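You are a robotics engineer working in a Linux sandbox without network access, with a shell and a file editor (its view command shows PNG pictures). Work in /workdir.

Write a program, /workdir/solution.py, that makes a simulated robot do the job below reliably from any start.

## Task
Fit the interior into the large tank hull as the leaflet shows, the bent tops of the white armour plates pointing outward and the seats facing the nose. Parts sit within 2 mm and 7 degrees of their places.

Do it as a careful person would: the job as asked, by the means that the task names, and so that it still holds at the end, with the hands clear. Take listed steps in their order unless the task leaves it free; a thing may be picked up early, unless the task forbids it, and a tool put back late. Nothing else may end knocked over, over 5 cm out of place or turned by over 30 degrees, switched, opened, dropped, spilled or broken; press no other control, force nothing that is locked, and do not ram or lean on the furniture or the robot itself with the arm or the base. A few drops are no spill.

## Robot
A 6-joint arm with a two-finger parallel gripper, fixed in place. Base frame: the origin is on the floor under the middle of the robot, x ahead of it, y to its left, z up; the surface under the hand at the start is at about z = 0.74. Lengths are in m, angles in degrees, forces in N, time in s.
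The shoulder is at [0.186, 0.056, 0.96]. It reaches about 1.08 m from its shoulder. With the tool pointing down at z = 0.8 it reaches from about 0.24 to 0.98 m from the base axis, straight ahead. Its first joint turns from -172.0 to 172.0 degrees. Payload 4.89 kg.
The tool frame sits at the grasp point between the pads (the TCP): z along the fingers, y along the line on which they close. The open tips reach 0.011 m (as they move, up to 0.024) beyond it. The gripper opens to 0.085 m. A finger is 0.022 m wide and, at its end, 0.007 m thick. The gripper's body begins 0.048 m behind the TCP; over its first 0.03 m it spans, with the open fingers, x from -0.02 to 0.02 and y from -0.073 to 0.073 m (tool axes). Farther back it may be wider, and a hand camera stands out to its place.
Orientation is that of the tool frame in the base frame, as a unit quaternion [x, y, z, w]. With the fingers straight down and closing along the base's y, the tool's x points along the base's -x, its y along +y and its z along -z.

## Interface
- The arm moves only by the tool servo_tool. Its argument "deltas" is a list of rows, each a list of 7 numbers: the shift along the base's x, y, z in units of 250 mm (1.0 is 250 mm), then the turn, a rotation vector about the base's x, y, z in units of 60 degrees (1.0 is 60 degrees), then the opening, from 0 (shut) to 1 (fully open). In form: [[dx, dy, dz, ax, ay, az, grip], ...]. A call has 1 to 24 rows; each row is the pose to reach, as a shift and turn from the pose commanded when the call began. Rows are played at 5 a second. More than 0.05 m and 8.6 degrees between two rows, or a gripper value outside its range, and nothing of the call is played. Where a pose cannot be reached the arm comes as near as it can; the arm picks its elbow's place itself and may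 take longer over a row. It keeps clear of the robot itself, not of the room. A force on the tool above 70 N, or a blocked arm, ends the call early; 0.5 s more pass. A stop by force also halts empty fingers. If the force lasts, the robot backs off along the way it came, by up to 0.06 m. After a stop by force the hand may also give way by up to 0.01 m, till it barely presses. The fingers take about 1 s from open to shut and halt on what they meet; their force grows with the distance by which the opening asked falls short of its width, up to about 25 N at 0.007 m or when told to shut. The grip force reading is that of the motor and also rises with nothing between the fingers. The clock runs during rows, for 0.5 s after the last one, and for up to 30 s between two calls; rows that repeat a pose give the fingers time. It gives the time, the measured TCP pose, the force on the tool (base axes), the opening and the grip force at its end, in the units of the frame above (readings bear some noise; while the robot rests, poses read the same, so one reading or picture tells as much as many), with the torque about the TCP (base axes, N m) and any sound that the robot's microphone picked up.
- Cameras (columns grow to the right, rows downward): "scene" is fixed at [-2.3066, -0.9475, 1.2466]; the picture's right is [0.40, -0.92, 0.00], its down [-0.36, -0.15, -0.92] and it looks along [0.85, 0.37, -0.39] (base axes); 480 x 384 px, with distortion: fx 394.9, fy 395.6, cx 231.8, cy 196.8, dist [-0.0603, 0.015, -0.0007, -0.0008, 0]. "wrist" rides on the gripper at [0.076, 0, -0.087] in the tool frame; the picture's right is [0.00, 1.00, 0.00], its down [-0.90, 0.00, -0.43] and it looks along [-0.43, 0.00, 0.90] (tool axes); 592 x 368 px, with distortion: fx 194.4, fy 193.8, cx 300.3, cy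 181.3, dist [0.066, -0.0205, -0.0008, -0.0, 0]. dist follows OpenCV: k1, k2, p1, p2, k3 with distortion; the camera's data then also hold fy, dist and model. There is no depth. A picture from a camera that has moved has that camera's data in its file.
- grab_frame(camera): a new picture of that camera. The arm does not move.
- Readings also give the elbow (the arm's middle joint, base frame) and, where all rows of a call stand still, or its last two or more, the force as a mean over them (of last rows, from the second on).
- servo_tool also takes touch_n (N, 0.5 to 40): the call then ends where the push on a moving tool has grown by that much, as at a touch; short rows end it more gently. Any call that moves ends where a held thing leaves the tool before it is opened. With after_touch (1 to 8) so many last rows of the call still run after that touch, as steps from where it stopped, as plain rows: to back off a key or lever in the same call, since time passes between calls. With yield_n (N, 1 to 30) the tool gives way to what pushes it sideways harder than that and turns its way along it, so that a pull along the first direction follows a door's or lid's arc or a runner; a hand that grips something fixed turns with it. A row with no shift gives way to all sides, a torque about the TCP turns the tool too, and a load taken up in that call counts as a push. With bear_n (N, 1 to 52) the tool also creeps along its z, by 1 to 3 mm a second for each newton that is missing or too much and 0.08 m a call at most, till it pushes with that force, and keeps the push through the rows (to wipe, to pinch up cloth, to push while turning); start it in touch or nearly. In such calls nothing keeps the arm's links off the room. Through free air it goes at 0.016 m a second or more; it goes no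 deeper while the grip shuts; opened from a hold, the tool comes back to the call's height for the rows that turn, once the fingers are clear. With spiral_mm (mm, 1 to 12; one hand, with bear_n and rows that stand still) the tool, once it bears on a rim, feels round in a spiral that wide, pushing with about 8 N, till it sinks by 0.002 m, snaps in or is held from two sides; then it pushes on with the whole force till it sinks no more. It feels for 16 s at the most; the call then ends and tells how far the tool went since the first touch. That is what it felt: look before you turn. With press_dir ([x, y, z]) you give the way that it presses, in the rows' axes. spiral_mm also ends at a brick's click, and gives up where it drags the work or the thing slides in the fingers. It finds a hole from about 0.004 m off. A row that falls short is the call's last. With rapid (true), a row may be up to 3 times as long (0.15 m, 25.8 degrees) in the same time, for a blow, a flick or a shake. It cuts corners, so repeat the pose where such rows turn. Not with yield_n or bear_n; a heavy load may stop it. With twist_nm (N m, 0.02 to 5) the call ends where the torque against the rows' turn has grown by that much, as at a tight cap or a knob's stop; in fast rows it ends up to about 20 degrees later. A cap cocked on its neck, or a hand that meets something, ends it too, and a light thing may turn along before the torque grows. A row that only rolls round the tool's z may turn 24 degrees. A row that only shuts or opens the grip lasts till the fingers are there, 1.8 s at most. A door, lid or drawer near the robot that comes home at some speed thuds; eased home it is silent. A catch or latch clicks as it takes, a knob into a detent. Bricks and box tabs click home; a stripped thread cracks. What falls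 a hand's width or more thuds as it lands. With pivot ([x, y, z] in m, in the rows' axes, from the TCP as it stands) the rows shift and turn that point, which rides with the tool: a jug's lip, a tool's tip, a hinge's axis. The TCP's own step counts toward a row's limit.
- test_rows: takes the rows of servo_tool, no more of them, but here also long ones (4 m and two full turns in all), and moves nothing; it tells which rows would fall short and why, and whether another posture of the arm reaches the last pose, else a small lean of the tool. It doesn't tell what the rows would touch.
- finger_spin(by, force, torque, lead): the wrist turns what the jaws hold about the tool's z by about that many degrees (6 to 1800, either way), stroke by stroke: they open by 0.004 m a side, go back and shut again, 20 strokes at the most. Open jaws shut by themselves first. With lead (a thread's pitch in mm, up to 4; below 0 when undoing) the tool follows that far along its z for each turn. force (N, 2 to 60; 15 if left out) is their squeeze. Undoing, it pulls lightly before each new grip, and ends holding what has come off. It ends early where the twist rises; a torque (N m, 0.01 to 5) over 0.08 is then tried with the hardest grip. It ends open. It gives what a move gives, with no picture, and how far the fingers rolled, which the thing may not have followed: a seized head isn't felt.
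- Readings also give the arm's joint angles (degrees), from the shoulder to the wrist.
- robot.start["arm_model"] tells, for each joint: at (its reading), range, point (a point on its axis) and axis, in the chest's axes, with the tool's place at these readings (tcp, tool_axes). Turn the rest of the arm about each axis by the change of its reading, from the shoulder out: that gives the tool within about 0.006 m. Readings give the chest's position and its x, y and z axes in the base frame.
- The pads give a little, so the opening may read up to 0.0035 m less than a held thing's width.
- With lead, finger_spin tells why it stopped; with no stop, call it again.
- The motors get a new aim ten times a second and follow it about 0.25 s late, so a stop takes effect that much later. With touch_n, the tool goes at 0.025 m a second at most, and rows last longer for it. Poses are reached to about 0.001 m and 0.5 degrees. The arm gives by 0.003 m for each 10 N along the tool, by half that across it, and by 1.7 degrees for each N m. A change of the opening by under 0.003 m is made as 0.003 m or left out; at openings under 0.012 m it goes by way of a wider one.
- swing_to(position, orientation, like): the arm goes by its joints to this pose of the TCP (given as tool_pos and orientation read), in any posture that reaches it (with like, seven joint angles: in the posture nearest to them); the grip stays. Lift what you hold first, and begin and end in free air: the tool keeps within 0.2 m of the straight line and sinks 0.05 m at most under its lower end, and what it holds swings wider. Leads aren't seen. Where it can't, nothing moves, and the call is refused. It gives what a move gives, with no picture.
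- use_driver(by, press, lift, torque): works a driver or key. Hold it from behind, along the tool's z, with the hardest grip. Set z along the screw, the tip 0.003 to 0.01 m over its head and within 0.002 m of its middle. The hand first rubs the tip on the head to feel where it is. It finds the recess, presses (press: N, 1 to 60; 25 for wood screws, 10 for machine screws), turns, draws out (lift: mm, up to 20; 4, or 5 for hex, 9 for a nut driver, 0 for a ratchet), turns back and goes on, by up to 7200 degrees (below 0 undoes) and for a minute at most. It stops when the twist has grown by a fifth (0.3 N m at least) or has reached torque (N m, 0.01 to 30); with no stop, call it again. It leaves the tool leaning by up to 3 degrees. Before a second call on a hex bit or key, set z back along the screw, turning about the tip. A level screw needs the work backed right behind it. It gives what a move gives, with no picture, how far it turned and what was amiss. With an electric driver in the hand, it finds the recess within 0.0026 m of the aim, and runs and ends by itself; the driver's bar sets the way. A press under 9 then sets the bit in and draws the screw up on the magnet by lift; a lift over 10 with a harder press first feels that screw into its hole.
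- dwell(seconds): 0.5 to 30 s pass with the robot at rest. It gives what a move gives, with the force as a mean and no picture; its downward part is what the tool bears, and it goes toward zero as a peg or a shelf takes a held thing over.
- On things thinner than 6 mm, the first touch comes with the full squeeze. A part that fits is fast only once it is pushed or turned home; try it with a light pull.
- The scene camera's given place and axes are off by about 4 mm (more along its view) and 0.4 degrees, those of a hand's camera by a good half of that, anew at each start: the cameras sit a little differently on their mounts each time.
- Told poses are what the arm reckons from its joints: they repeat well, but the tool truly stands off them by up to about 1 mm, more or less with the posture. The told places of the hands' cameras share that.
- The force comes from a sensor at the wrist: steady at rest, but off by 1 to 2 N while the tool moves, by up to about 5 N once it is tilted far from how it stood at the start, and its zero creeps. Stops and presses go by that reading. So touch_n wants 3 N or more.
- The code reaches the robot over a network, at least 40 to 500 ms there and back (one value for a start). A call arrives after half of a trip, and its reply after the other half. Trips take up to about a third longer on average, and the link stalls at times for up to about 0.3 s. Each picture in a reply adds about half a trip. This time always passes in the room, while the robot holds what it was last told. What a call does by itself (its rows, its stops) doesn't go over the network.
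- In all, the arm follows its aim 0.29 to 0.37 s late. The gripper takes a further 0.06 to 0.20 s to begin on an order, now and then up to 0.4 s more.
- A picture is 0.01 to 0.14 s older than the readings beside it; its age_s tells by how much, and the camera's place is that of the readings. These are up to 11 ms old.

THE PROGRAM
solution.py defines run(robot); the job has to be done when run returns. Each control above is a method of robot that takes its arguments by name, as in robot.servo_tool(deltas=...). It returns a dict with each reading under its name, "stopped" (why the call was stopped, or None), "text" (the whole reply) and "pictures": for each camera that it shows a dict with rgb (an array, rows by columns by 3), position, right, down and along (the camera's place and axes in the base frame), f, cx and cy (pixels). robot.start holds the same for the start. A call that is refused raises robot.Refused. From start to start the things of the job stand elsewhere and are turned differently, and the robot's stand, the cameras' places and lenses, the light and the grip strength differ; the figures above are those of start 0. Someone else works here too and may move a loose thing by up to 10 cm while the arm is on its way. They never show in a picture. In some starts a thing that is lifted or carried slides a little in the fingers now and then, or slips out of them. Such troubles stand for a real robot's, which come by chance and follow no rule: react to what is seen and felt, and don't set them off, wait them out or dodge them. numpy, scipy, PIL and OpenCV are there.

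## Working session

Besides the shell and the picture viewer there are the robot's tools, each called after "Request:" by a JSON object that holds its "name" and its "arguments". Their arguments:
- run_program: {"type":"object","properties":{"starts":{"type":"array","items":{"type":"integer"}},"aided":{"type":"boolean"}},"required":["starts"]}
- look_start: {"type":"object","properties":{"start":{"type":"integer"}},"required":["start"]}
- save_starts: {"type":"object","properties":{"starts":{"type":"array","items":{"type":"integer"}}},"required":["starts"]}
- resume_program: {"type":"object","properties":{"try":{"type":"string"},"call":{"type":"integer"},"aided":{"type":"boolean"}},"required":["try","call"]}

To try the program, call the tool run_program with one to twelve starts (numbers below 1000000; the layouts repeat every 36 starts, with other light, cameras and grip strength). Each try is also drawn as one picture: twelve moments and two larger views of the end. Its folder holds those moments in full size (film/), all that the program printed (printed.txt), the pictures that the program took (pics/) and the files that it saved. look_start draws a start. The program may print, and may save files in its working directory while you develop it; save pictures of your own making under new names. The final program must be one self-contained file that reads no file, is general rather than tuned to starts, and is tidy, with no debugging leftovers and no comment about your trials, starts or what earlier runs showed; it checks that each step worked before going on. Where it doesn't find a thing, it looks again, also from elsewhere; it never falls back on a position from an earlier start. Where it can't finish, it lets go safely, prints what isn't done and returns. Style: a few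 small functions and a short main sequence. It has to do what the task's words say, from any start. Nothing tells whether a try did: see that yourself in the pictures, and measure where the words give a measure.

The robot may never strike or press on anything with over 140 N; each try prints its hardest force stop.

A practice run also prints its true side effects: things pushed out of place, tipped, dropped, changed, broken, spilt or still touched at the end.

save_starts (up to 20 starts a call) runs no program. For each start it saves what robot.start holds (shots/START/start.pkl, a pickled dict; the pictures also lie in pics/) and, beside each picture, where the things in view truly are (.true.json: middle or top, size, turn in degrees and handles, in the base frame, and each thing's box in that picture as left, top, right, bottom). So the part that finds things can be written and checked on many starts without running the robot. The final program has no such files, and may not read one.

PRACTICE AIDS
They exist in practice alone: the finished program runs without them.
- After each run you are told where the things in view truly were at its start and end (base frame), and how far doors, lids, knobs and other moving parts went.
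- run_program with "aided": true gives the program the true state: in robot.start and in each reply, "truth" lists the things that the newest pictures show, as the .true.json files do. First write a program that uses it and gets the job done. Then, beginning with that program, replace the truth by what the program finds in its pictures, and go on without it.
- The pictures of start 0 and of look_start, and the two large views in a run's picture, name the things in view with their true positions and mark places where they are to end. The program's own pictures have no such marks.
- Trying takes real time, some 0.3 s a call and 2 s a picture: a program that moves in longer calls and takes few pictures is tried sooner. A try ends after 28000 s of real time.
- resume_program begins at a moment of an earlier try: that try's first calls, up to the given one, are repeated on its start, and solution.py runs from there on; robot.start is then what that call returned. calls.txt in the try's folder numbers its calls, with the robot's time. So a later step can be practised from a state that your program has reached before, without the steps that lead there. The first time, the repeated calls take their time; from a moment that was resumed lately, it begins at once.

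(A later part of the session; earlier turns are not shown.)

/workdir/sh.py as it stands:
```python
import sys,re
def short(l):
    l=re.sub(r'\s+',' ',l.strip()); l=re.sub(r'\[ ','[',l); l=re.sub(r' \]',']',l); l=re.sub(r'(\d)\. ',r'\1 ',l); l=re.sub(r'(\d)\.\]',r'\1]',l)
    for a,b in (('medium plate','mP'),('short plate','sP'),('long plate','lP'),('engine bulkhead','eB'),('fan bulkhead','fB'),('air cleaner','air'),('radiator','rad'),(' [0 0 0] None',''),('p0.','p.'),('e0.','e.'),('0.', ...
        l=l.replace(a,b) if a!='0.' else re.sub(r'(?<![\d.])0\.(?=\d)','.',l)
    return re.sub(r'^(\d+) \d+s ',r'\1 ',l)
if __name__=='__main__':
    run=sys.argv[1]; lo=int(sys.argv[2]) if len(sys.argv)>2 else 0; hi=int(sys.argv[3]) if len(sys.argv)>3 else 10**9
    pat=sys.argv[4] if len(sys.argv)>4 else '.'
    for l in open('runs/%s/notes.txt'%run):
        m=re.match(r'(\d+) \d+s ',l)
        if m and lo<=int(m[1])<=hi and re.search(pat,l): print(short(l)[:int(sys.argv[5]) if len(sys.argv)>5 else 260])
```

Request:
{"name": "run_program", "arguments": {"starts": [7,4], "aided": true}}

```text
start 7: the program ran to its end; ended at 522 s after 339 calls; force stops 0; side effects: tub long is still touched; picture: runs/019_start7/film.png
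truly, at the start (base frame, m): model gearbox middle [0.561, -0.278, 0.774], turned -135.0 degrees; model engine middle [0.645, -0.255, 0.778], turned 78.0 degrees; fan bulkhead middle [0.636, -0.431, 0.775], turned -135.0 degrees; engine bulkhead middle [0.29, -0.778, 0.775], turned -135.0 degrees; model radiator middle [0.697, -0.365, 0.776], turned -135.0 degrees; floor locker middle [0.301, -0.853, 0.758], turned -162.0 degrees; long inner armour plate middle [0.467, -0.34, 0.776], turned 45.0 degrees; medium inner armour plate middle [0.153, -0.628, 0.754], turned 161.0 degrees; short inner armour plate middle [0.578, -0.223, 0.754], turned 3.0 degrees; model radiator middle [0.735, -0.403, 0.776], turned -135.0 degrees; floor locker middle [0.189, -0.784, 0.758], turned -74.0 degrees; crew seat middle [0.24, -0.827, 0.77], turned 145.0 degrees; long inner armour plate middle [0.313, -0.512, 0.776], turned -135.0 degrees; medium inner armour plate middle [0.443, -0.314, 0.755], turned -137.0 degrees; short inner armour plate middle [0.392, -0.449, 0.755], turned 157.0 degrees
truly, at the end (base frame, m): model gearbox middle [0.561, -0.278, 0.774], turned -135.0 degrees; engine bulkhead middle [0.29, -0.778, 0.775], turned -135.0 degrees; floor locker middle [0.301, -0.853, 0.758], turned -162.0 degrees; medium inner armour plate middle [0.153, -0.628, 0.754], turned 161.0 degrees; floor locker middle [0.189, -0.784, 0.758], turned -74.0 degrees; crew seat middle [0.24, -0.827, 0.77], turned 145.0 degrees; long inner armour plate middle [0.387, -0.573, 0.804], turned 45.0 degrees; medium inner armour plate middle [0.441, -0.312, 0.754], turned -135.0 degrees; short inner armour plate middle [0.392, -0.449, 0.755], turned 157.0 degrees; large tank hull middle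 [0.444, -0.587, 0.783], turned -135.0 degrees; hull project board middle [0.414, -0.555, 0.75], turned -135.0 degrees; hull leaflet middle [0.649, -0.782, 0.873], turned -128.0 degrees

start 4: the program ran to its end; ended at 542 s after 345 calls; force stops 0; side effects: tub long is still touched; picture: runs/019_start4/film.png
truly, at the start (base frame, m): model gearbox middle [0.73, -0.327, 0.774], turned 141.0 degrees; model engine middle [0.696, -0.223, 0.778], turned 171.0 degrees; fan bulkhead middle [0.707, -0.431, 0.775], turned -135.0 degrees; engine bulkhead middle [0.36, -0.778, 0.775], turned -135.0 degrees; model radiator middle [0.768, -0.365, 0.776], turned -135.0 degrees; floor locker middle [0.186, -0.898, 0.75], turned -49.0 degrees; crew seat middle [0.294, -0.87, 0.77], turned -17.0 degrees; long inner armour plate middle [0.538, -0.34, 0.776], turned 45.0 degrees; medium inner armour plate middle [0.221, -0.671, 0.754], turned -89.0 degrees; short inner armour plate middle [0.471, -0.334, 0.752], turned -122.0 degrees; model radiator middle [0.806, -0.403, 0.776], turned -135.0 degrees; floor locker middle [0.256, -0.974, 0.75], turned -63.0 degrees; crew seat middle [0.346, -0.9, 0.77], turned -80.0 degrees; long inner armour plate middle [0.384, -0.512, 0.776], turned -135.0 degrees; medium inner armour plate middle [0.344, -0.465, 0.752], turned 138.0 degrees; short inner armour plate middle [0.314, -0.603, 0.761], turned 59.0 degrees
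truly, at the end (base frame, m): model gearbox middle [0.73, -0.327, 0.774], turned 141.0 degrees; model engine middle [0.696, -0.223, 0.778], turned 171.0 degrees; fan bulkhead middle [0.707, -0.431, 0.775], turned -135.0 degrees; engine bulkhead middle [0.36, -0.778, 0.775], turned -135.0 degrees; model radiator middle [0.768, -0.365, 0.776], turned -135.0 degrees; floor locker middle [0.186, -0.898, 0.75], turned -49.0 degrees; crew seat middle [0.294, -0.87, 0.77], turned -17.0 degrees; long inner armour plate middle [0.537, -0.339, 0.775], turned 45.0 degrees; medium inner armour plate middle [0.221, -0.671, 0.754], turned -89.0 degrees; short inner armour plate middle [0.47, -0.333, 0.752], turned -123.0 degrees; floor locker middle [0.256, -0.974, 0.75], turned -63.0 degrees; crew seat middle [0.346, -0.899, 0.77], turned -80.0 degrees; long inner armour plate middle [0.459, -0.571, 0.804], turned 45.0 degrees; medium inner armour plate middle [0.343, -0.464, 0.751], turned 136.0 degrees; large tank hull middle [0.516, -0.585, 0.783], turned -135.0 degrees; hull project board middle [0.484, -0.555, 0.75], turned -135.0 degrees
```

```bash
cd /workdir; for s in 7 4; do echo == $s; python3 sh.py 019_start$s 40 9999 . 300; done
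```

```text
== 7
43 check <lP [39.8 -146.6 27.6] t5 p.65 e.89S> -> <lP [39.9 -146.6 27.2] t4 p.68 e.88S> <lP [39.9 -146.6 27.2] t4 p.68 e.88S>
43 plan <lP [39.9 -146.6 27.2] t4 p.68 e.88S> [39,-153 d0 w13 L12 h1 c1.7] [30,-46 d8 w13 L11 h-180 c1.7] n2
45 before <lP [39.9 -146.6 27.2] t4 p.68 e.88S> <lP [39.9 -146.6 27.2] t4 p.73 e.92S> <lP [39.9 -146.6 27.2] t4 p.86 e.99>
46 reached [-.3 -.9 -.8] [.3 .1 -.7]
49 lifted True 12.80 12.90 [.1 .7 -.6]
52 in hand <lP [29.7 -51 125.6] t0 p.15 e.76> <lP [29.6 -51 125.5] t0 p.15 e.76> [.2 0 .1] .03 12.90
53 hover [-.1 .5 .2]
55 landed [0 0] [.2 .3 -.3] [-.3 -.1 .3]
339 RES None t1(F0 z0) t2(F1 z0) t2(F1 z0) t3(F1 z0)
339 RES (0, 0) t0(F1 z0) t2(F1 z0) t2(F1 z0) t3(F1 z0)
339 RES (.9, 0) t1(F2 z0) t0(F3 z0) t0(F2 z0) t2(F1 z0)
339 RES (.9, 1) t2(F1 z0) t2(F1 z0) t1(F1 z0) t1(F1 z0)
339 RES (1.5, 1) t2(F3 z0) t2(F1 z0) t1(F3 z0) t1(F1 z0)
339 RES (.6, 2) t0(F1 z0) t1(F2 z0) t0(F1 z0) t0(F2 z0)
339 RES (0, 2) t1(F1 z0) t0(F1 z0) t0(F2 z0) t0(F1 z0)
339 RES (1.3, 2.5) t0(F1 z0) t0(F1 z0) t0(F1 z0) t1(F3 z0)
339 cpu 70.58
== 4
43 follow <mP [35.7 -207.5 3.2] t90 p.63 e.83> -> <mP [35.2 -207.4 2.8] t90 p.71 e.91>
43 check <lP [39.9 -146.7 27.6] t4 p.68 e.91S> -> <lP [39.7 -146.9 27.2] t4 p.69 e.93S> <lP [39.7 -146.9 27.2] t4 p.69 e.93S>
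43 plan <lP [39.7 -146.9 27.2] t4 p.69 e.93S> [39,-153 d0 w13 L12 h1 c1.7] [30,-46 d8 w13 L11 h-180 c1.7] n2
45 before <lP [39.7 -146.9 27.2] t4 p.69 e.93S> <lP [39.7 -146.8 26.9] t5 p.74 e.94S> <lP [39.6 -146.7 26.9] t5 p.88 e1.00>
46 reached [.1 .3 .1] [.9 .5 0]
49 lifted True 12.80 12.90 [-.1 .3 -.2]
52 in hand <lP [30.2 -50 126.3] t0 p.09 e.78> <lP [30.4 -50 126.1] t0 p.09 e.77> [-.3 -0 .1] .17 12.90
53 hover [.2 -.3 -.5]
55 landed [0 0] [-.3 .3 6] [.4 0 .6]
56 pushed [-.4 .5 5.9] [.3 .1 .8]
58 landed [1.1 0] [.9 .3 7.7] [1 .6 -.1]
59 pushed [.4 .3 7] [1.8 .3 1.3]
61 landed [-1.1 -0] [-1.2 -.1 -.8] [.9 -.9 3.1]
345 RES None t3(F3 z1) t1(F1 z1) t2(F1 z1) t1(F2 z1)
345 RES (0, 0) t0(F1 z1) t2(F2 z1) t1(F1 z1) t3(F1 z1)
345 RES (.9, 0) t2(F3 z1) t2(F2 z1) t2(F1 z1) t0(F2 z1)
345 RES (.9, 1) t1(F2 z1) t1(F1 z1) t1(F1 z1) t3(F1 z1)
345 RES (1.5, 1) t2(F3 z1) t2(F3 z1) t2(F1 z1) t2(F2 z1)
345 RES (.6, 2) t0(F1 z1) t0(F1 z1) t1(F2 z1) t0(F2 z1)
345 RES (0, 2) t0(F2 z1) t0(F2 z1) t1(F1 z1) t0(F1 z1)
345 RES (1.3, 2.5) t1(F3 z1) t0(F3 z1) t0(F1 z1) t0(F3 z1)
345 cpu 58.83
```

```bash
cd /workdir && ls && wc -l src/* && cat src/g_do.py
```

```text
an.py
ba.py
cal0.npy
cal6.pkl
dev.py
dims.py
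ed.py
fs.py
lab.py
lay.py
leaf.py
lib.py
m_grip.py
m_ins.py
m_j5.py
m_snug.py
m_survey.py
m_touch.py
o1.txt
o2.txt
paints.pkl
pics
probe2.pkl
rec.py
runs
sh.py
shots
solution.py
src
src_014
start0
t.py
t2.py
t3.py
tc.py
tc2.py
tf.py
tp.py
util.py
v
  244 src/a_geometry.py
  130 src/b_models.py
  138 src/c_arm.py
  167 src/d_edges.py
  327 src/e_find.py
  184 src/f_plan.py
  377 src/g_do.py
 1567 total


# ---------------------------------------------------------------- moving about and looking

HOME = upright((0, -120, 200), -90)
SURE = .72

# Where the camera goes to see the whole bench: x, y, heading, lean.
ROUND = [(0, -190, -90, 0), (-200, -190, -90, 0), (-400, -190, -90, 0), (-400, 90, 90, 0), (-200, 90, 90, 0),
         (-120, 40, 90, -35), (120, 40, 90, -35), (0, 90, 90, 0), (200, 90, 90, 0), (400, 90, 90, 0),
         (400, -190, -90, 0), (200, -190, -90, 0)]


def travel(arm, goal, bodies, *load):
    """Goes up, across and down to a tool pose, no higher than needed. The load is in the tool frame."""
    moving = [Body(hand_shape(round(max(arm.opening, arm.grip)))), *load]

    def raised(tool, height):
        lowest = min(apply(tool @ b.at, b.shape.corners)[:, 2].min() for b in moving)
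        return pose(max(height - lowest, 0) * Z) @ tool

    for margin, via, height in product((13, 3), ([], [HOME]), (70, 90, 115, 145, 180)):
        stops = [raised(tool, height) for tool in (arm.at, *via, goal)]
        path = inv(arm.bench) @ np.vstack([
            between(arm.bench @ a, arm.bench @ b, np.linspace(0, 1, 16 + int(norm(a - b) / 20)))
            for a, b in zip(stops, stops[1:])])
        if (arm_room(arm, path, bodies, 7).min() > 0
                and all(room(b.shape, path @ b.at, bodies, 14) > margin for b in moving)):
            if not arm.move(*stops, goal):
                raise Trouble('the arm was stopped on its way')
            return
    raise Trouble('no free way was found for the arm')


def look_round(arm, bodies):
    views, base = [], inv(arm.bench)[:3, 3] * (1, 1, 0)
    changes = sorted(product(range(-90, 91, 15), (0, -10, 10, -20), range(0, 151, 30)), key=lambda c: np.abs(c).sum())
    turn, tilt, back = np.array(changes).T
    for x, y, heading, lean in ROUND:
        tools = upright((0, 0, 0), heading + turn, lean + tilt)
        eyes = (x, y, 250) + DICE.uniform(-12, 12, 3) + np.outer(back, unit(base - (x, y, 0)))
        tools[:, :3, 3] = eyes - (tools @ MOUNT)[:, :3, 3]
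        free = arm_room(arm, tools, bodies) > 10
        if free.any():
            travel(arm, tools[free.argmax()], bodies)
            views.append(arm.picture())
    return views


def look_at(arm, scene, target, whim=0, earlier=()):
    """Two pictures of a body, from either side of it and away from where earlier ones were taken."""
    heading, lean, far = np.array(list(product(range(0, 360, 20), (0, -20, 20, -35), (1, 1.25, 1.5)))).T
    sights = far[:, None, None] * np.array([(-70, -45, 155), (70, -45, 155)])
    tools = upright(target.middle, heading, lean)[:, None] @ MOUNT @ pose(-sights) @ inv(MOUNT)
    tools[..., :3, 3] -= (upright((0, 0, 0), heading, lean) @ MOUNT)[:, None, :3, 3]
    points, area, _ = target.shape.skin(10)
    points, area, bodies = apply(target.at, points), area @ target.at[:3, :3].T, scene.bodies(but=target)

    def shown(eye):
        return np.maximum(area @ unit(eye - target.middle), 0) @ (cast(eye, points - eye, bodies)[0] > .95)

    cost = np.full(len(tools), np.inf)
    for k in np.flatnonzero(arm.reaches(tools).all(1)):
        eyes = (tools[k] @ MOUNT)[:, :3, 3]
        turning = abs(posture(arm.bench @ tools[k, 0])[1] - posture(arm.told)[1])
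        repeats = sum(np.exp(-norm(eyes - view.at[:3, 3], axis=1) / 50).sum() for view in earlier)
        cost[k] = (abs(lean[k]) / 40 + 2 * far[k] + turning / 200 + 3 * repeats + whim * DICE.uniform()
                   - np.log([shown(eye) + 50 for eye in eyes]).sum())
    bodies = scene.bodies()
    for k in np.argsort(cost)[:np.isfinite(cost).sum()]:
        if arm_room(arm, tools[k], bodies).min() > 5 and room(hand_shape(round(arm.grip)), tools[k], bodies, 19) > 18:
            views = []
            for tool in sorted(tools[k], key=lambda tool: norm(tool - arm.at)):
                travel(arm, tool, bodies)
                views.append(arm.picture())
            return views
    raise Trouble('no place was found to look from')


class Scene:
    """What is known to stand on the bench."""

    def __init__(self):
        self.fixtures, self.fitted, self.loose = list(FIXTURES), {}, []

    def fixed(self):
        return [*self.fixtures, *self.fitted.values()]

    def bodies(self, but=None):
        return [b for b in self.fixed() + self.loose if b is not but]

    def missing(self):
        names = Counter(name for name, _ in STEPS) - Counter(part.name for part in [*self.fitted.values(), *self.loose])
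        return list(names.elements())

    def survey(self, views):
        self.loose = []
        self.loose = find_parts(self.missing(), views, self.bodies())
        note('found', *self.loose)  #D

    def follow(self, part, views):
        """Puts a loose part where new pictures show it, or forgets it if they show that it is gone."""
        others = self.bodies(but=part)
        if len(views_of(part.middle, views, others)) > 1:
            seen = track(part.name, part.at, views, others)
            note('follow', part, '->', seen)  #D
            if not .3 < seen.trust < .6:
                self.loose.remove(part)
                self.loose += [seen] if seen.trust >= .6 else []


def set_up(arm, scene):
    find_hull(arm)
    views, wide = study_hull(arm), look_round(arm, scene.bodies())
    calibrate(arm, views + wide, (5, 5, 1.5, 2))
    balance_white(arm, wide)
    scene.fixtures.append(find_leaflet(sorted(wide, key=lambda view: -view.at[1, 2])[:6]))
    scene.survey(wide)


def inspect(arm, scene, part, whim):
    """Looks at a loose part from close by, from more sides if in doubt. Gives it anew, or None if it isn't there."""
    views, spot = look_at(arm, scene, part, whim), part.middle
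    for other in [p for p in scene.loose if p is not part and norm(p.middle - spot) < 90]:
        scene.follow(other, views)
    others = scene.bodies(but=part)
    seen = track(part.name, part.at, views, others)
    first = seen  #D
    if seen.trust < .9:
        seen = likeliest([seen, search(lookalikes(part.name), spot, views, others)])
    note('check', part, '->', first, seen)  #D
    for _ in range(2):
        if .3 < seen.trust and min(seen.trust + .1, seen.edges + .1 * seen.slotted) < SURE:
            views = views + look_at(arm, scene, part, whim, views)
            rivals = [search(lookalikes(part.name), at, views, others, tumbled=True) for at in (spot, seen.middle)]
            seen = likeliest([*rivals, *(track(p.name, p.at, views, others) for p in (part, seen))])
            note('again', *rivals, seen)  #D
    scene.loose.remove(part)
    scene.loose += [seen] if seen.trust > .5 else []
    if scene.missing():
        scene.loose += find_parts(scene.missing(), views, scene.bodies(), spot - 150, spot + 150)
    return seen if seen in scene.loose else None


def candidate(arm, scene, name, goal, whim):
    """The loose part to try next for a socket. If none is known, the whole bench is searched again."""
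    for _ in range(3):
        count = Counter(part.name for part in scene.loose + list(scene.fitted.values()))
        parts = ([part for part in scene.loose if part.name == name]
                 or [part for part in scene.loose if part.name in lookalikes(name) and count[part.name] > 2])
        if parts:
            return min(parts, key=lambda part: norm(part.middle - goal.at[:3, 3]) * (1 + whim * DICE.uniform()))
        scene.survey(look_round(arm, scene.bodies()))
    raise Trouble(f'no {name} was found')


# ---------------------------------------------------------------- handling a part

SQUEEZE = 3.2

# The limits for merely checking that a part is at a pose.
AS_IS = dict(rounds=((1.5, 0), (1, 0)), freedom=(.2, .2, .2, .4, .4, .4))

# The shifts that are tried in turn when a foot lands on a rim.
FEELERS = 1.1 * np.array([0 * X, X, -X, Y, -Y, 0 * X, X + Y, -X - Y, X - Y, Y - X, 2 * X, -2 * X, 2 * Y, -2 * Y])


def let_go(arm, opening):
    arm.set_grip(opening)
    arm.move(arm.at @ pose(-12 * Z), arm.at @ pose(-STANDOFF * Z), step=12)


def pinch(arm, width):
    """Closes in two steps to a little under the width, for a hard squeeze breaks the parts."""
    arm.set_grip(width + 2.3)
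    if arm.opening < width + 3.3:
        arm.set_grip(width - SQUEEZE)
    return holds(arm, width)


def holds(arm, width):
    return abs(arm.opening - width) < 1.8


def reach_round(arm, scene, part, grip):
    """Brings the open fingers round the part. Gives it as a body in the tool frame."""
    arm.grip, others = opened(grip.width), scene.bodies(but=part)
    travel(arm, part.at @ grip.at @ pose(-STANDOFF * Z), scene.bodies())
    view = arm.picture()
    seen = track(part.name, part.at, [*part.views, view], others)
    alone = Sighting(part.name, seen.at, [view], [Evidence(view, others, seen.middle)], others, **AS_IS)
    note('before', part, seen, alone)  #D
    if alone.trust < .35 or norm(seen.middle - part.middle) > 4:
        raise Trouble(f'the {part.name} is not where it was')
    tool = seen.at @ grip.at
    arm.move(tool @ pose(-30 * Z), tool, touch_n=4)
    short = (inv(arm.at) @ tool)[:3, 3]
    note('reached', short, arm.force)  #D
    if norm(short) > 2.5:
        let_go(arm, arm.grip)
        raise Trouble(f'the fingers met something at the {part.name}')
    return Body(part.shape, pose(short * (1, 0, 1)) @ inv(grip.at))


def in_hand(arm, scene, name, held):
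    """The held part as a new picture shows it, in case it has slid in the fingers."""
    view, at, others = arm.picture(), arm.at @ held.at, scene.bodies()
    evidence = [Evidence(view, others, Body(held.shape, at).middle)]
    still = Sighting(name, at, [view], evidence, others, **AS_IS)
    starts = [pose(-drop * Z) @ arm.at @ pose(turn=turn * Y) @ held.at for drop in (0, 3, 7) for turn in (0, -8, 8)]
    slid = max((Sighting(name, start, [view], evidence, others, freedom=(1.5, .1, 1.5, .1, 3, .1), axes=arm.at[:3, :3])
                for start in starts), key=lambda seen: seen.edges)
    change = inv(arm.at) @ slid.at @ inv(held.at)  #D
    note('in hand', still, slid, apply(change, held.middle[None])[0] - held.middle, rotvec(change)[1], arm.opening)  #D
    return Body(held.shape, inv(arm.at) @ slid.at) if slid.edges > max(still.edges + .2, .75) else held


def lower(arm, held, station):
    """Lowers the part onto the station, feeling for the socket if it lands on the rim."""
    def over(height, shift=0 * X):
        return pose(height * Z + shift) @ station.at @ inv(held.at)

    def height():
        return (arm.at @ held.at - station.at)[2, 3]

    arm.move(over(62), over(station.depth + 4), touch_n=5)
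    note('hover', (arm.at - over(station.depth + 4))[:3, 3])  #D
    if height() > station.depth + 12:
        return False
    for count, shift in enumerate(FEELERS):
        arm.move(over(max(station.depth, height()) + 2, shift), step=4)
        arm.move(over(-2, shift), step=1.3, touch_n=3.5)
        note('landed', shift[:2], (arm.at @ held.at - station.at)[:3, 3], arm.force)  #D
        if 1.2 < height() < station.depth + 1:
            arm.move(over(-1.5, shift), step=.8, touch_n=8, yield_n=1)
            note('pushed', (arm.at @ held.at - station.at)[:3, 3], arm.force)  #D
        if height() < station.depth + (-3 if count < 5 else .5) or not station.depth:
            return True
    return False


def snug(arm, held, station):
    """Sets a plate's foot against the outer wall of its socket, so that the heavy top can't tip it outward."""
    out = station.at[:3, 1]
    arm.move(pose(SNUG[0] * out + (arm.at @ held.at - station.at)[2, 3] * Z + .4 * Z) @ station.at
             @ pose(turn=SNUG[1] * X) @ inv(held.at), step=1)


SNUG = [.9, 1]


def carry(arm, scene, name, held, step):
    """Lifts the gripped part and lowers it at the station. Gives it as it then sits in the hand."""
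    lifted = arm.move(*rising(step.exit)[[2, 5]] @ arm.at, touch_n=12)
    note('lifted', lifted, step.grip.width, arm.opening, arm.force)  #D
    if not lifted:
        raise Trouble(f'the {name} could not be lifted')
    travel(arm, pose(70 * Z) @ step.station.at @ inv(held.at), scene.bodies(), held)
    held = in_hand(arm, scene, name, held)
    if not (holds(arm, step.grip.width) and lower(arm, held, step.station)):
        raise Trouble(f'the {name} did not go into its place')
    return held


def put_back(arm, scene, held, origin):
    """Lowers the held part where it was taken from or, failing that, where it is."""
    if norm((arm.at - origin)[:2, 3]) > 3:
        with suppress(Trouble):
            arm.move(pose(25 * Z) @ arm.at, step=10, touch_n=12)
            travel(arm, pose(70 * Z) @ origin, scene.bodies(), held)
    arm.move(pose((origin - arm.at)[2, 3] * Z) @ arm.at, step=3, touch_n=4)


def transfer(arm, scene, part, step):
    """Takes the part to the step's station. If that fails, it is put back, or noted where it fell."""
    held, width = reach_round(arm, scene, part, step.grip), step.grip.width
    origin, there = arm.at, seated(part, [step.station])
    if not pinch(arm, width):
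        note('pinched', width, arm.opening)  #D
        let_go(arm, opened(width))
        raise Trouble(f'the {part.name} was not gripped well')
    scene.loose.remove(part)
    try:
        held = held if there else carry(arm, scene, part.name, held, step)
        if 'plate' in part.name and step.station.at[2, 3] == FLOOR_Z:
            snug(arm, held, step.station)
        part.at = step.station.at
    except Trouble:
        if holds(arm, width):
            put_back(arm, scene, held, origin)
            part.at = arm.at @ held.at
        else:
            part.at = sunk(part.shape, arm.at @ held.at, relief(arm.at[:3, 3], scene.bodies()))
        raise
    finally:
        scene.loose.append(part)
        let_go(arm, opened(width, tight=True))


def seated(part, goals, within=3):
    """Whether the part stands in one of the goals. A plate's middle may be a little off, for it can lean."""
    return any(norm(part.middle - Body(part.shape, goal.at).middle) < within and abs((part.at - goal.at)[2, 3]) < 1.6
               and norm(rotvec(part.at @ inv(goal.at))) < 7 for goal in goals)


def fit(arm, scene, name, goals):
    """Brings a part of that name into its socket, by way of racks or free ground where need be."""
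    part, troubles, leaning = None, 0, 0
    for _ in range(30):
        try:
            part = part if part in scene.loose else candidate(arm, scene, name, goals[0], troubles)
            part = inspect(arm, scene, part, troubles)
            if part and part.name == name and seated(part, goals):
                leaning += 1
                if seated(part, goals, 1.6) or leaning > 2:
                    return part
            if part:
                part = advance(arm, scene, part, goals * (part.name == name), troubles)
        except Trouble as trouble:
            print(trouble)
            troubles += 1
            if troubles > 7:
                break
    raise Trouble(f'the {name} could not be fitted')


def advance(arm, scene, part, goals, whim):
    """Moves the part a step toward its goals, or aside if it has none. Gives the part to look at next."""
    step = plan(arm, part, goals, scene.fixed(), [other for other in scene.loose if other is not part], whim)
    note('plan', part, DEBUG['chain'], step.exit, step.blocker)  #D
    if step.blocker:
        return step.blocker
    transfer(arm, scene, part, step)
    return part if goals else None


def review(arm, scene):
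    """Looks over all fitted parts once more. One that has been knocked out of its place counts as loose again."""
    views = [view for number in (1, 5, 7) for view in look_at(arm, scene, scene.fitted[number])]
    for number, part in list(scene.fitted.items()):
        goals, others = STEPS[number][1], scene.bodies(but=part)
        near = views_of(part.middle + 15 * Z, views, others)
        seen = near and track(part.name, part.at, near, others)
        note('review', part, seen, len(near))  #D
        if not (seen and seen.trust > .55 and seated(seen, goals)):
            scene.loose.append(scene.fitted.pop(number))
            seen = inspect(arm, scene, part, 0)
            if seen and (seated(seen, goals) or seen.edges < SURE):
                scene.loose.remove(seen)
                scene.fitted[number] = part


def assemble(arm, scene):
    for _ in range(3):
        for number, (name, goals) in enumerate(STEPS):
            if number not in scene.fitted:
                part = scene.fitted[number] = fit(arm, scene, name, goals)
                scene.loose.remove(part)
                goal = min(goals, key=lambda goal: norm(goal.at - part.at))  #D
                note('SEATED', part, part.middle - Body(part.shape, goal.at).middle, rotvec(part.at @ inv(goal.at)))  #D
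        review(arm, scene)
        if len(scene.fitted) == len(STEPS):
            return


def run(robot):
    arm, scene = Arm(robot), Scene()
    DEBUG['arm'], DEBUG['scene'] = arm, scene  #D
    try:
        set_up(arm, scene)
        assemble(arm, scene)
        travel(arm, HOME, scene.bodies())
    except Trouble as trouble:
        print(trouble)
    left = [name for number, (name, _) in enumerate(STEPS) if number not in scene.fitted]
    print('Not fitted: ' + ', '.join(left) if left else 'All parts are fitted.')
    arm.picture()  #D
```

```bash
cd /workdir && cat src/f_plan.py && cat rec.py dev.py
```

```text
# ---------------------------------------------------------------- planning how to take and set down a part

def plate_faces(half):
    return [(Y, (0, 4.4, 51), 12.8, 5, 0), (X, (0, 4.4, 51), 2 * half, 5, 0), (X, (0, 0, 30), 2 * half, 2, 1),
            (X, (0, 0, 9), 2 * half, 2, 2), (Z, (0, 0, 28), 56, 2, 1), (Y, (0, 0, 25), 4, 8, 2)]


BULKHEAD_FACES = [(X, (0, y, z), 4, 5, 1) for y, z in ((-34, 47), (34, 47), (-46, 27), (46, 27))] + [
    (Z, (0, y, 27), 54, 2, 1) for y in (-44, 0, 44)]

# Faces that the pads can press: closing axis, middle, distance apart, half size, and how much worse than the best.
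FACES = {
    'gearbox': [(X, (0, 0, 30), 34, 10, 0), (X, (0, 0, 18), 34, 10, .5), (Z, (0, 0, 26), 52, 1, 1)],
    'engine': [(Y, (0, 0, 38), 45.8, 4, 0), (X, (0, 0, 21), 80, 8, 2)],
    'air cleaner': [(pose(turn=a * Z)[:3, 0], (0, 0, 9), 33.6, 2, 0) for a in range(0, 180, 45)],
    'radiator': [(Y, (0, 0, 47), 10, 6, 0), (X, (0, 0, 44), 76, 4, 2), (X, (0, 0, 27), 76, 4, 2)],
    'locker': [(X, (0, 0, 13), 22, 7, 0), (Y, (0, 0, 10), 56, 8, .5), (Z, (0, 0, 10.4), 20.9, 8, .5)],
    'seat': [(Y, (-9, 0, 32), 26, 3, .3), (Y, (-5, 0, 13), 26, 5, 0), (X, (-9.6, 0, 35), 6.8, 5, 2),
             (X, (0, 0, 8), 26, 4, 1)],
    'fan bulkhead': [(X, (0, 0, 43), 9, 5, 0), *BULKHEAD_FACES],
    'engine bulkhead': [(X, (0, 0, 46), 4, 7, 0), *BULKHEAD_FACES],
    'long plate': plate_faces(26), 'medium plate': plate_faces(20), 'short plate': plate_faces(15)}

STANDOFF, MOVE_COST, BLOCKED_COST = 45, 6, 30

Grip = namedtuple('Grip', 'at width cost')
Step = namedtuple('Step', 'grip exit station blocker')


def opened(width, tight=False):
    """The opening for reaching round a part, or for just letting go of it."""
    return int(np.clip(width + (5.5 if tight else 8), 9, 85))


@lru_cache(1)
def grips_of(name):
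    """Tool poses in the part's frame that touch it with the pads alone."""
    grips, edges = [], SHAPES[name].outline(5)[0]
    for axis, middle, width, size, penalty in FACES[name]:
        across = unit(np.cross(axis, Z + 1e-6 * X))
        frame = pose(middle)
        frame[:3, :3] = np.array([across, axis, np.cross(across, axis)]).T
        turn, aside, depth = np.array(list(product(np.arange(0, 360, 11.25), (-9, -5, 0, 5, 9), (1, 3, 6, 10, 15)))).T
        tools = frame @ pose(turn=np.outer(turn, Y)) @ pose(np.c_[aside, 0 * aside, depth - tip(width)])
        cost = penalty + 10 / (np.minimum(11 - np.abs(aside), depth) + size)
        bare = gap(apply(inv(tools), edges), [Body(hand_shape(round(width + 4)))], 2).min(1) > 1.1
        grips += [Grip(tool @ roll, width, c) for roll in pose(turn=[0 * Z, 180 * Z]) for tool, c in zip(tools[bare], cost[bare])]
    return grips


def arm_room(arm, tools, bodies, slack=0):
    """How much room the wrist's joints have at each tool pose; none where the arm does not get there."""
    joints, _, good = posture(arm.bench @ tools, slack)
    return np.where(good, gap(apply(inv(arm.bench), joints), bodies, 120).min(1) - 72 + slack, -99)


def room(shape, poses, bodies, reach=6, hollow=()):
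    """The least distance between the shape at any of the poses and the bodies."""
    points = apply(poses, shape.outline(5)[0])
    least = gap(points, bodies, reach, hollow).min()
    lo, hi = points.min((0, 1)) - reach, points.max((0, 1)) + reach
    for body in bodies:
        edges, *_, paint = body.shape.outline(4)
        edges = apply(body.at, edges[~np.isin(paint, hollow)])
        edges = edges[((edges > lo) & (edges < hi)).all(1)]
        if len(edges):
            least = min(least, gap(apply(inv(poses), edges), [Body(shape)], reach).min())
    return least


def rising(exit):
    """The shifts on the way from where a part lies up into the open."""
    return pose([exit * k / 3 + 2 * Z for k in (1, 2, 3)] + [exit + z * Z for z in (6, 12, 20, 30, 42, 56, 72)])


def way_out(part, bodies):
    """The sideways shift after which nothing is above the part."""
    exits = [0 * X] + [pose(turn=a * Z)[:3, 0] * far for far in (5, 12, 25, 40, 60) for a in range(0, 360, 45)]
    rooms = (room(part.shape, rising(exit) @ part.at, bodies, 1, (RACK, RIM)) for exit in exits)
    return next((exit for exit, free in zip(exits, rooms) if free > -1.2), 0 * X)


def free_spots(part, bodies, count=2):
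    """The roomiest places on level ground, well apart from each other."""
    spots = np.array([(x, y, 0.) for x in range(-480, 400, 10) for y in range(-150, 60, 10)])
    spots[:, 2] = ground(spots)
    level = np.ptp(ground(spots[:, None] + (part.shape.radius + 8) * unit(BEARINGS[::10] * (1, 1, 0))), axis=1) == 0
    tall = [Body(STANDS, pose(20 * Z)), *(b for b in bodies if b.shape is not TABLE)]
    free = np.min([gap(spots + z * Z, tall, 110) for z in (5, 25)], 0)
    merit = np.where(level & (free > part.shape.radius + 10), free - norm(spots - part.middle, axis=1) / 25, -np.inf)
    chosen = []
    while len(chosen) < count and np.isfinite(merit.max()):
        chosen.append(spots[merit.argmax()])
        merit[norm(spots - chosen[-1], axis=1) < 150] = -np.inf
    return chosen


def stopovers(part, bodies):
    """Where the part can be set down on its way: in an empty rack that fits it, or on free ground."""
    shape = part.shape
    stations = [rack for rack in racks_for(part.name) if room(shape, rising(0 * X) @ rack.at, bodies, 4, (RACK,)) > 1.9]
    for spot, rest, yaw in product(free_spots(part, bodies), shape.rests(12), range(0, 360, 45)):
        at = pose(spot, yaw * Z) @ rest @ pose(-shape.middle)
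        stations.append(Station(pose((spot[2] - apply(at, shape.corners)[:, 2].min()) * Z) @ at, 0, 0))
    return stations


def rough_costs(arm, station, grips, tools, corners, bodies):
    """What each grip costs at the station, judged by lean, reach and the room at the hand's corners."""
    tools, cost = station.at @ tools, np.full(len(tools), np.inf)
    lean = angle(tools[:, :3, 2], -Z)
    k = np.flatnonzero((lean < 65) & (np.abs(tools[:, 2, 1]) < .6))
    k = k[arm.reaches(tools[k]) & arm.reaches(pose(90 * Z) @ tools[k])]
    points = apply(station.at, corners[k])
    over = (points[..., 2] - ground(points)).min(1)
    k, points, over = k[over > .7], points[over > .7], over[over > .7]
    if len(k):
        free = gap(points, [b for b in bodies if b.shape is not TABLE], 6).min(1)
        squint = angle(tools[k, :3, :3] @ (-.6, 0, .8), -Z)
        awkward = (lean[k] / (35 if station.depth else 50)) ** 2 + lean[k] / 90 + (squint / 60) ** 2
        cost[k] = np.where(free > .8, awkward + 3 / np.maximum(free, .8) + 1.5 / np.minimum(over, 4), np.inf)
    return cost


def exact_cost(arm, tool, opening, exit, fixed, loose):
    """What the hand's way in and out adds to the cost, and the loose part that is in that way, if any."""
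    back = tool @ pose(np.outer((0, -8, -18, -30, -STANDOFF), Z))
    path = np.vstack([back, pose([25 * Z, 55 * Z]) @ back[-1], rising(exit)[[2, 4, 6, 8]] @ tool])
    hand = hand_shape(opening)
    if arm_room(arm, path, fixed).min() < 0 or room(hand, path, [b for b in fixed if b.shape is TABLE]) < .5:
        return np.inf, None
    free = room(hand, path, [b for b in fixed if b.shape is not TABLE])
    if free < .8:
        return np.inf, None
    tightest, blocker = min([(room(hand, path, [b]), b) for b in loose if norm(b.middle - tool[:3, 3]) < 200],
                            key=lambda pair: pair[0], default=(9, None))
    return (BLOCKED_COST, blocker) if tightest < .8 else (max(3 / min(free, tightest) - 1, 0), None)


def cheapest(cost, extra, goal):
    """The (station, grip) pairs of the cheapest chain of moves from station 0 to a goal."""
    to_go = np.where(goal, 0, np.inf)
    for _ in range(3):
        onward = cost + (to_go + extra)[:, None]
        held, next_station = onward.min(0), onward.argmin(0)
        to_go = np.where(goal, 0, (cost + held).min(1) + MOVE_COST)
    chain, here = [], 0
    while np.isfinite(to_go[0]) and not goal[here]:
        grip = (cost[here] + held).argmin()
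        chain += [(here, grip), (next_station[grip], grip)]
        here = next_station[grip]
    return chain


def plan(arm, part, goals, fixed, loose, whim=0):
    """The first move toward one of the goals; without goals, to any stopover. Whim varies the choice."""
    grips = grips_of(part.name)
    tools = np.array([g.at for g in grips])
    corners = np.float32([apply(g.at, np.resize(hand_shape(opened(g.width, True)).corners, (96, 3))) for g in grips])
    stations = [Station(part.at, 0, 0), *goals, *stopovers(part, fixed + loose)]
    goal = np.array([0 < k <= (len(goals) or len(stations)) for k in range(len(stations))])
    exit = way_out(part, fixed)
    cost = np.array([rough_costs(arm, station, grips, tools, corners, fixed) for station in stations])
    cost += np.array([g.cost for g in grips]) / 2 + whim * DICE.uniform(size=len(grips))
    cost[1:1 + len(goals)] += [10 * ('plate' in part.name and g.width > 25) for g in grips]
    blockers, extra = {}, np.array([station.cost for station in stations])
    for _ in range(1500):
        chain = cheapest(cost, extra, goal)
        fresh = [pair for pair in chain if pair not in blockers]
        if not fresh:
            break
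        s, g = fresh[0]
        opening = opened(grips[g].width, goal[s])
        more, blockers[s, g] = exact_cost(arm, stations[s].at @ tools[g], opening, exit * (s == 0), fixed, loose)
        cost[s, g] += more
    if fresh or not chain:
        raise Trouble(f'no way was found to take the {part.name}')
    way = np.vstack([rising(exit)[3:] @ part.at, rising(0 * X) @ stations[chain[1][0]].at])
    covers = [b for b in loose if room(part.shape, way, [b], 1) < -1]
    blocker = next(filter(None, covers + [blockers[pair] for pair in chain]), None)
    DEBUG['chain'] = [(stations[s], grips[g], cost[s, g]) for s, g in chain], len(blockers)  #D
    return Step(grips[chain[0][1]], exit, stations[chain[1][0]], blocker)


import pickle, time, traceback
np.set_printoptions(precision=1, suppress=True, linewidth=250)
cv2.setNumThreads(1)


class Recorder:
    def __init__(self, robot):
        self.robot, self.start, self.Refused, self.n, self.time = robot, robot.start, robot.Refused, 0, 0
        self.file = open('log.pk', 'wb')
        self.dump(('start', {}, robot.start, 0))

    def dump(self, item):
        pickle.dump(item, self.file)
        self.file.flush()

    def __getattr__(self, name):
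        def call(**kw):
            t = time.time()
            reply = getattr(self.robot, name)(**kw)
            self.n += 1
            self.time = reply.get('time_s', self.time)
            self.dump((name, kw, reply, time.time() - t))
            if reply.get('stopped') and 'touch_n' not in kw or 'heard' in reply['text']:
                note('STOPPED', reply.get('stopped'), [l for l in reply['text'].split('\n') if 'heard' in l])
            if 'crash' in reply['text']:
                raise RuntimeError('crash')
            return reply
        return call


def _show(a):
    if isinstance(a, Sighting):
        return '<%s %s t%.0f p%.2f e%.2f%s>' % (a.name, a.middle, angle(a.at[:3, 2], Z), a.paints, a.edges, 'S' * a.slotted)
    if isinstance(a, tuple) and len(a) == 2 and isinstance(a[0], list):
        ts = [(st, g, c, st.at @ g.at) for st, g, c in a[0]]
        return ' '.join('[%d,%d d%d w%.0f L%.0f h%.0f c%.1f]' % (*st.at[:2, 3], st.depth, g.width, angle(t[:3, 2], -Z), np.degrees(np.arctan2(t[1, 0], t[0, 0])), c) for st, g, c, t in ts) + ' n%d' % a[1]
    return '%.2f' % a if isinstance(a, float) else str(a)


def note(*a):
    rec = DEBUG['rec']
    DEBUG['notes'].write('%d %.0fs %s\n' % (rec.n, rec.time, ' '.join(map(_show, a))))
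    DEBUG['notes'].flush()
    arm, scene = DEBUG.get('arm'), DEBUG.get('scene')
    rec.dump(('note', a[0], [(x.name, x.at) for x in a if isinstance(x, Sighting)], arm and (arm.bench, arm.eye_error, arm.cast_of_light),
              scene and ([b.at for b in scene.fixtures[3:]], {k: (b.name, b.at) for k, b in scene.fitted.items()}, [(b.name, b.at) for b in scene.loose])))


_run, _print = run, print


def print(*a):
    note('PRINT', *a)
    _print(*a)


def run(robot):
    DEBUG['rec'], DEBUG['notes'] = Recorder(robot), open('notes.txt', 'w')
    try:
        _run(DEBUG['rec'])
    except Exception:
        print(traceback.format_exc()[-600:])
    note('cpu', time.process_time())
import glob,sys,os
def build(tail,out='solution.py',upto='z'):
    s=''.join(open(f).read() for f in sorted(glob.glob('/workdir/src/[a-y]_*.py')) if os.path.basename(f)[0]<=upto)
    open(out,'w').write(s+''.join(open(t).read() for t in tail))
if __name__=='__main__': build(sys.argv[1:])
```

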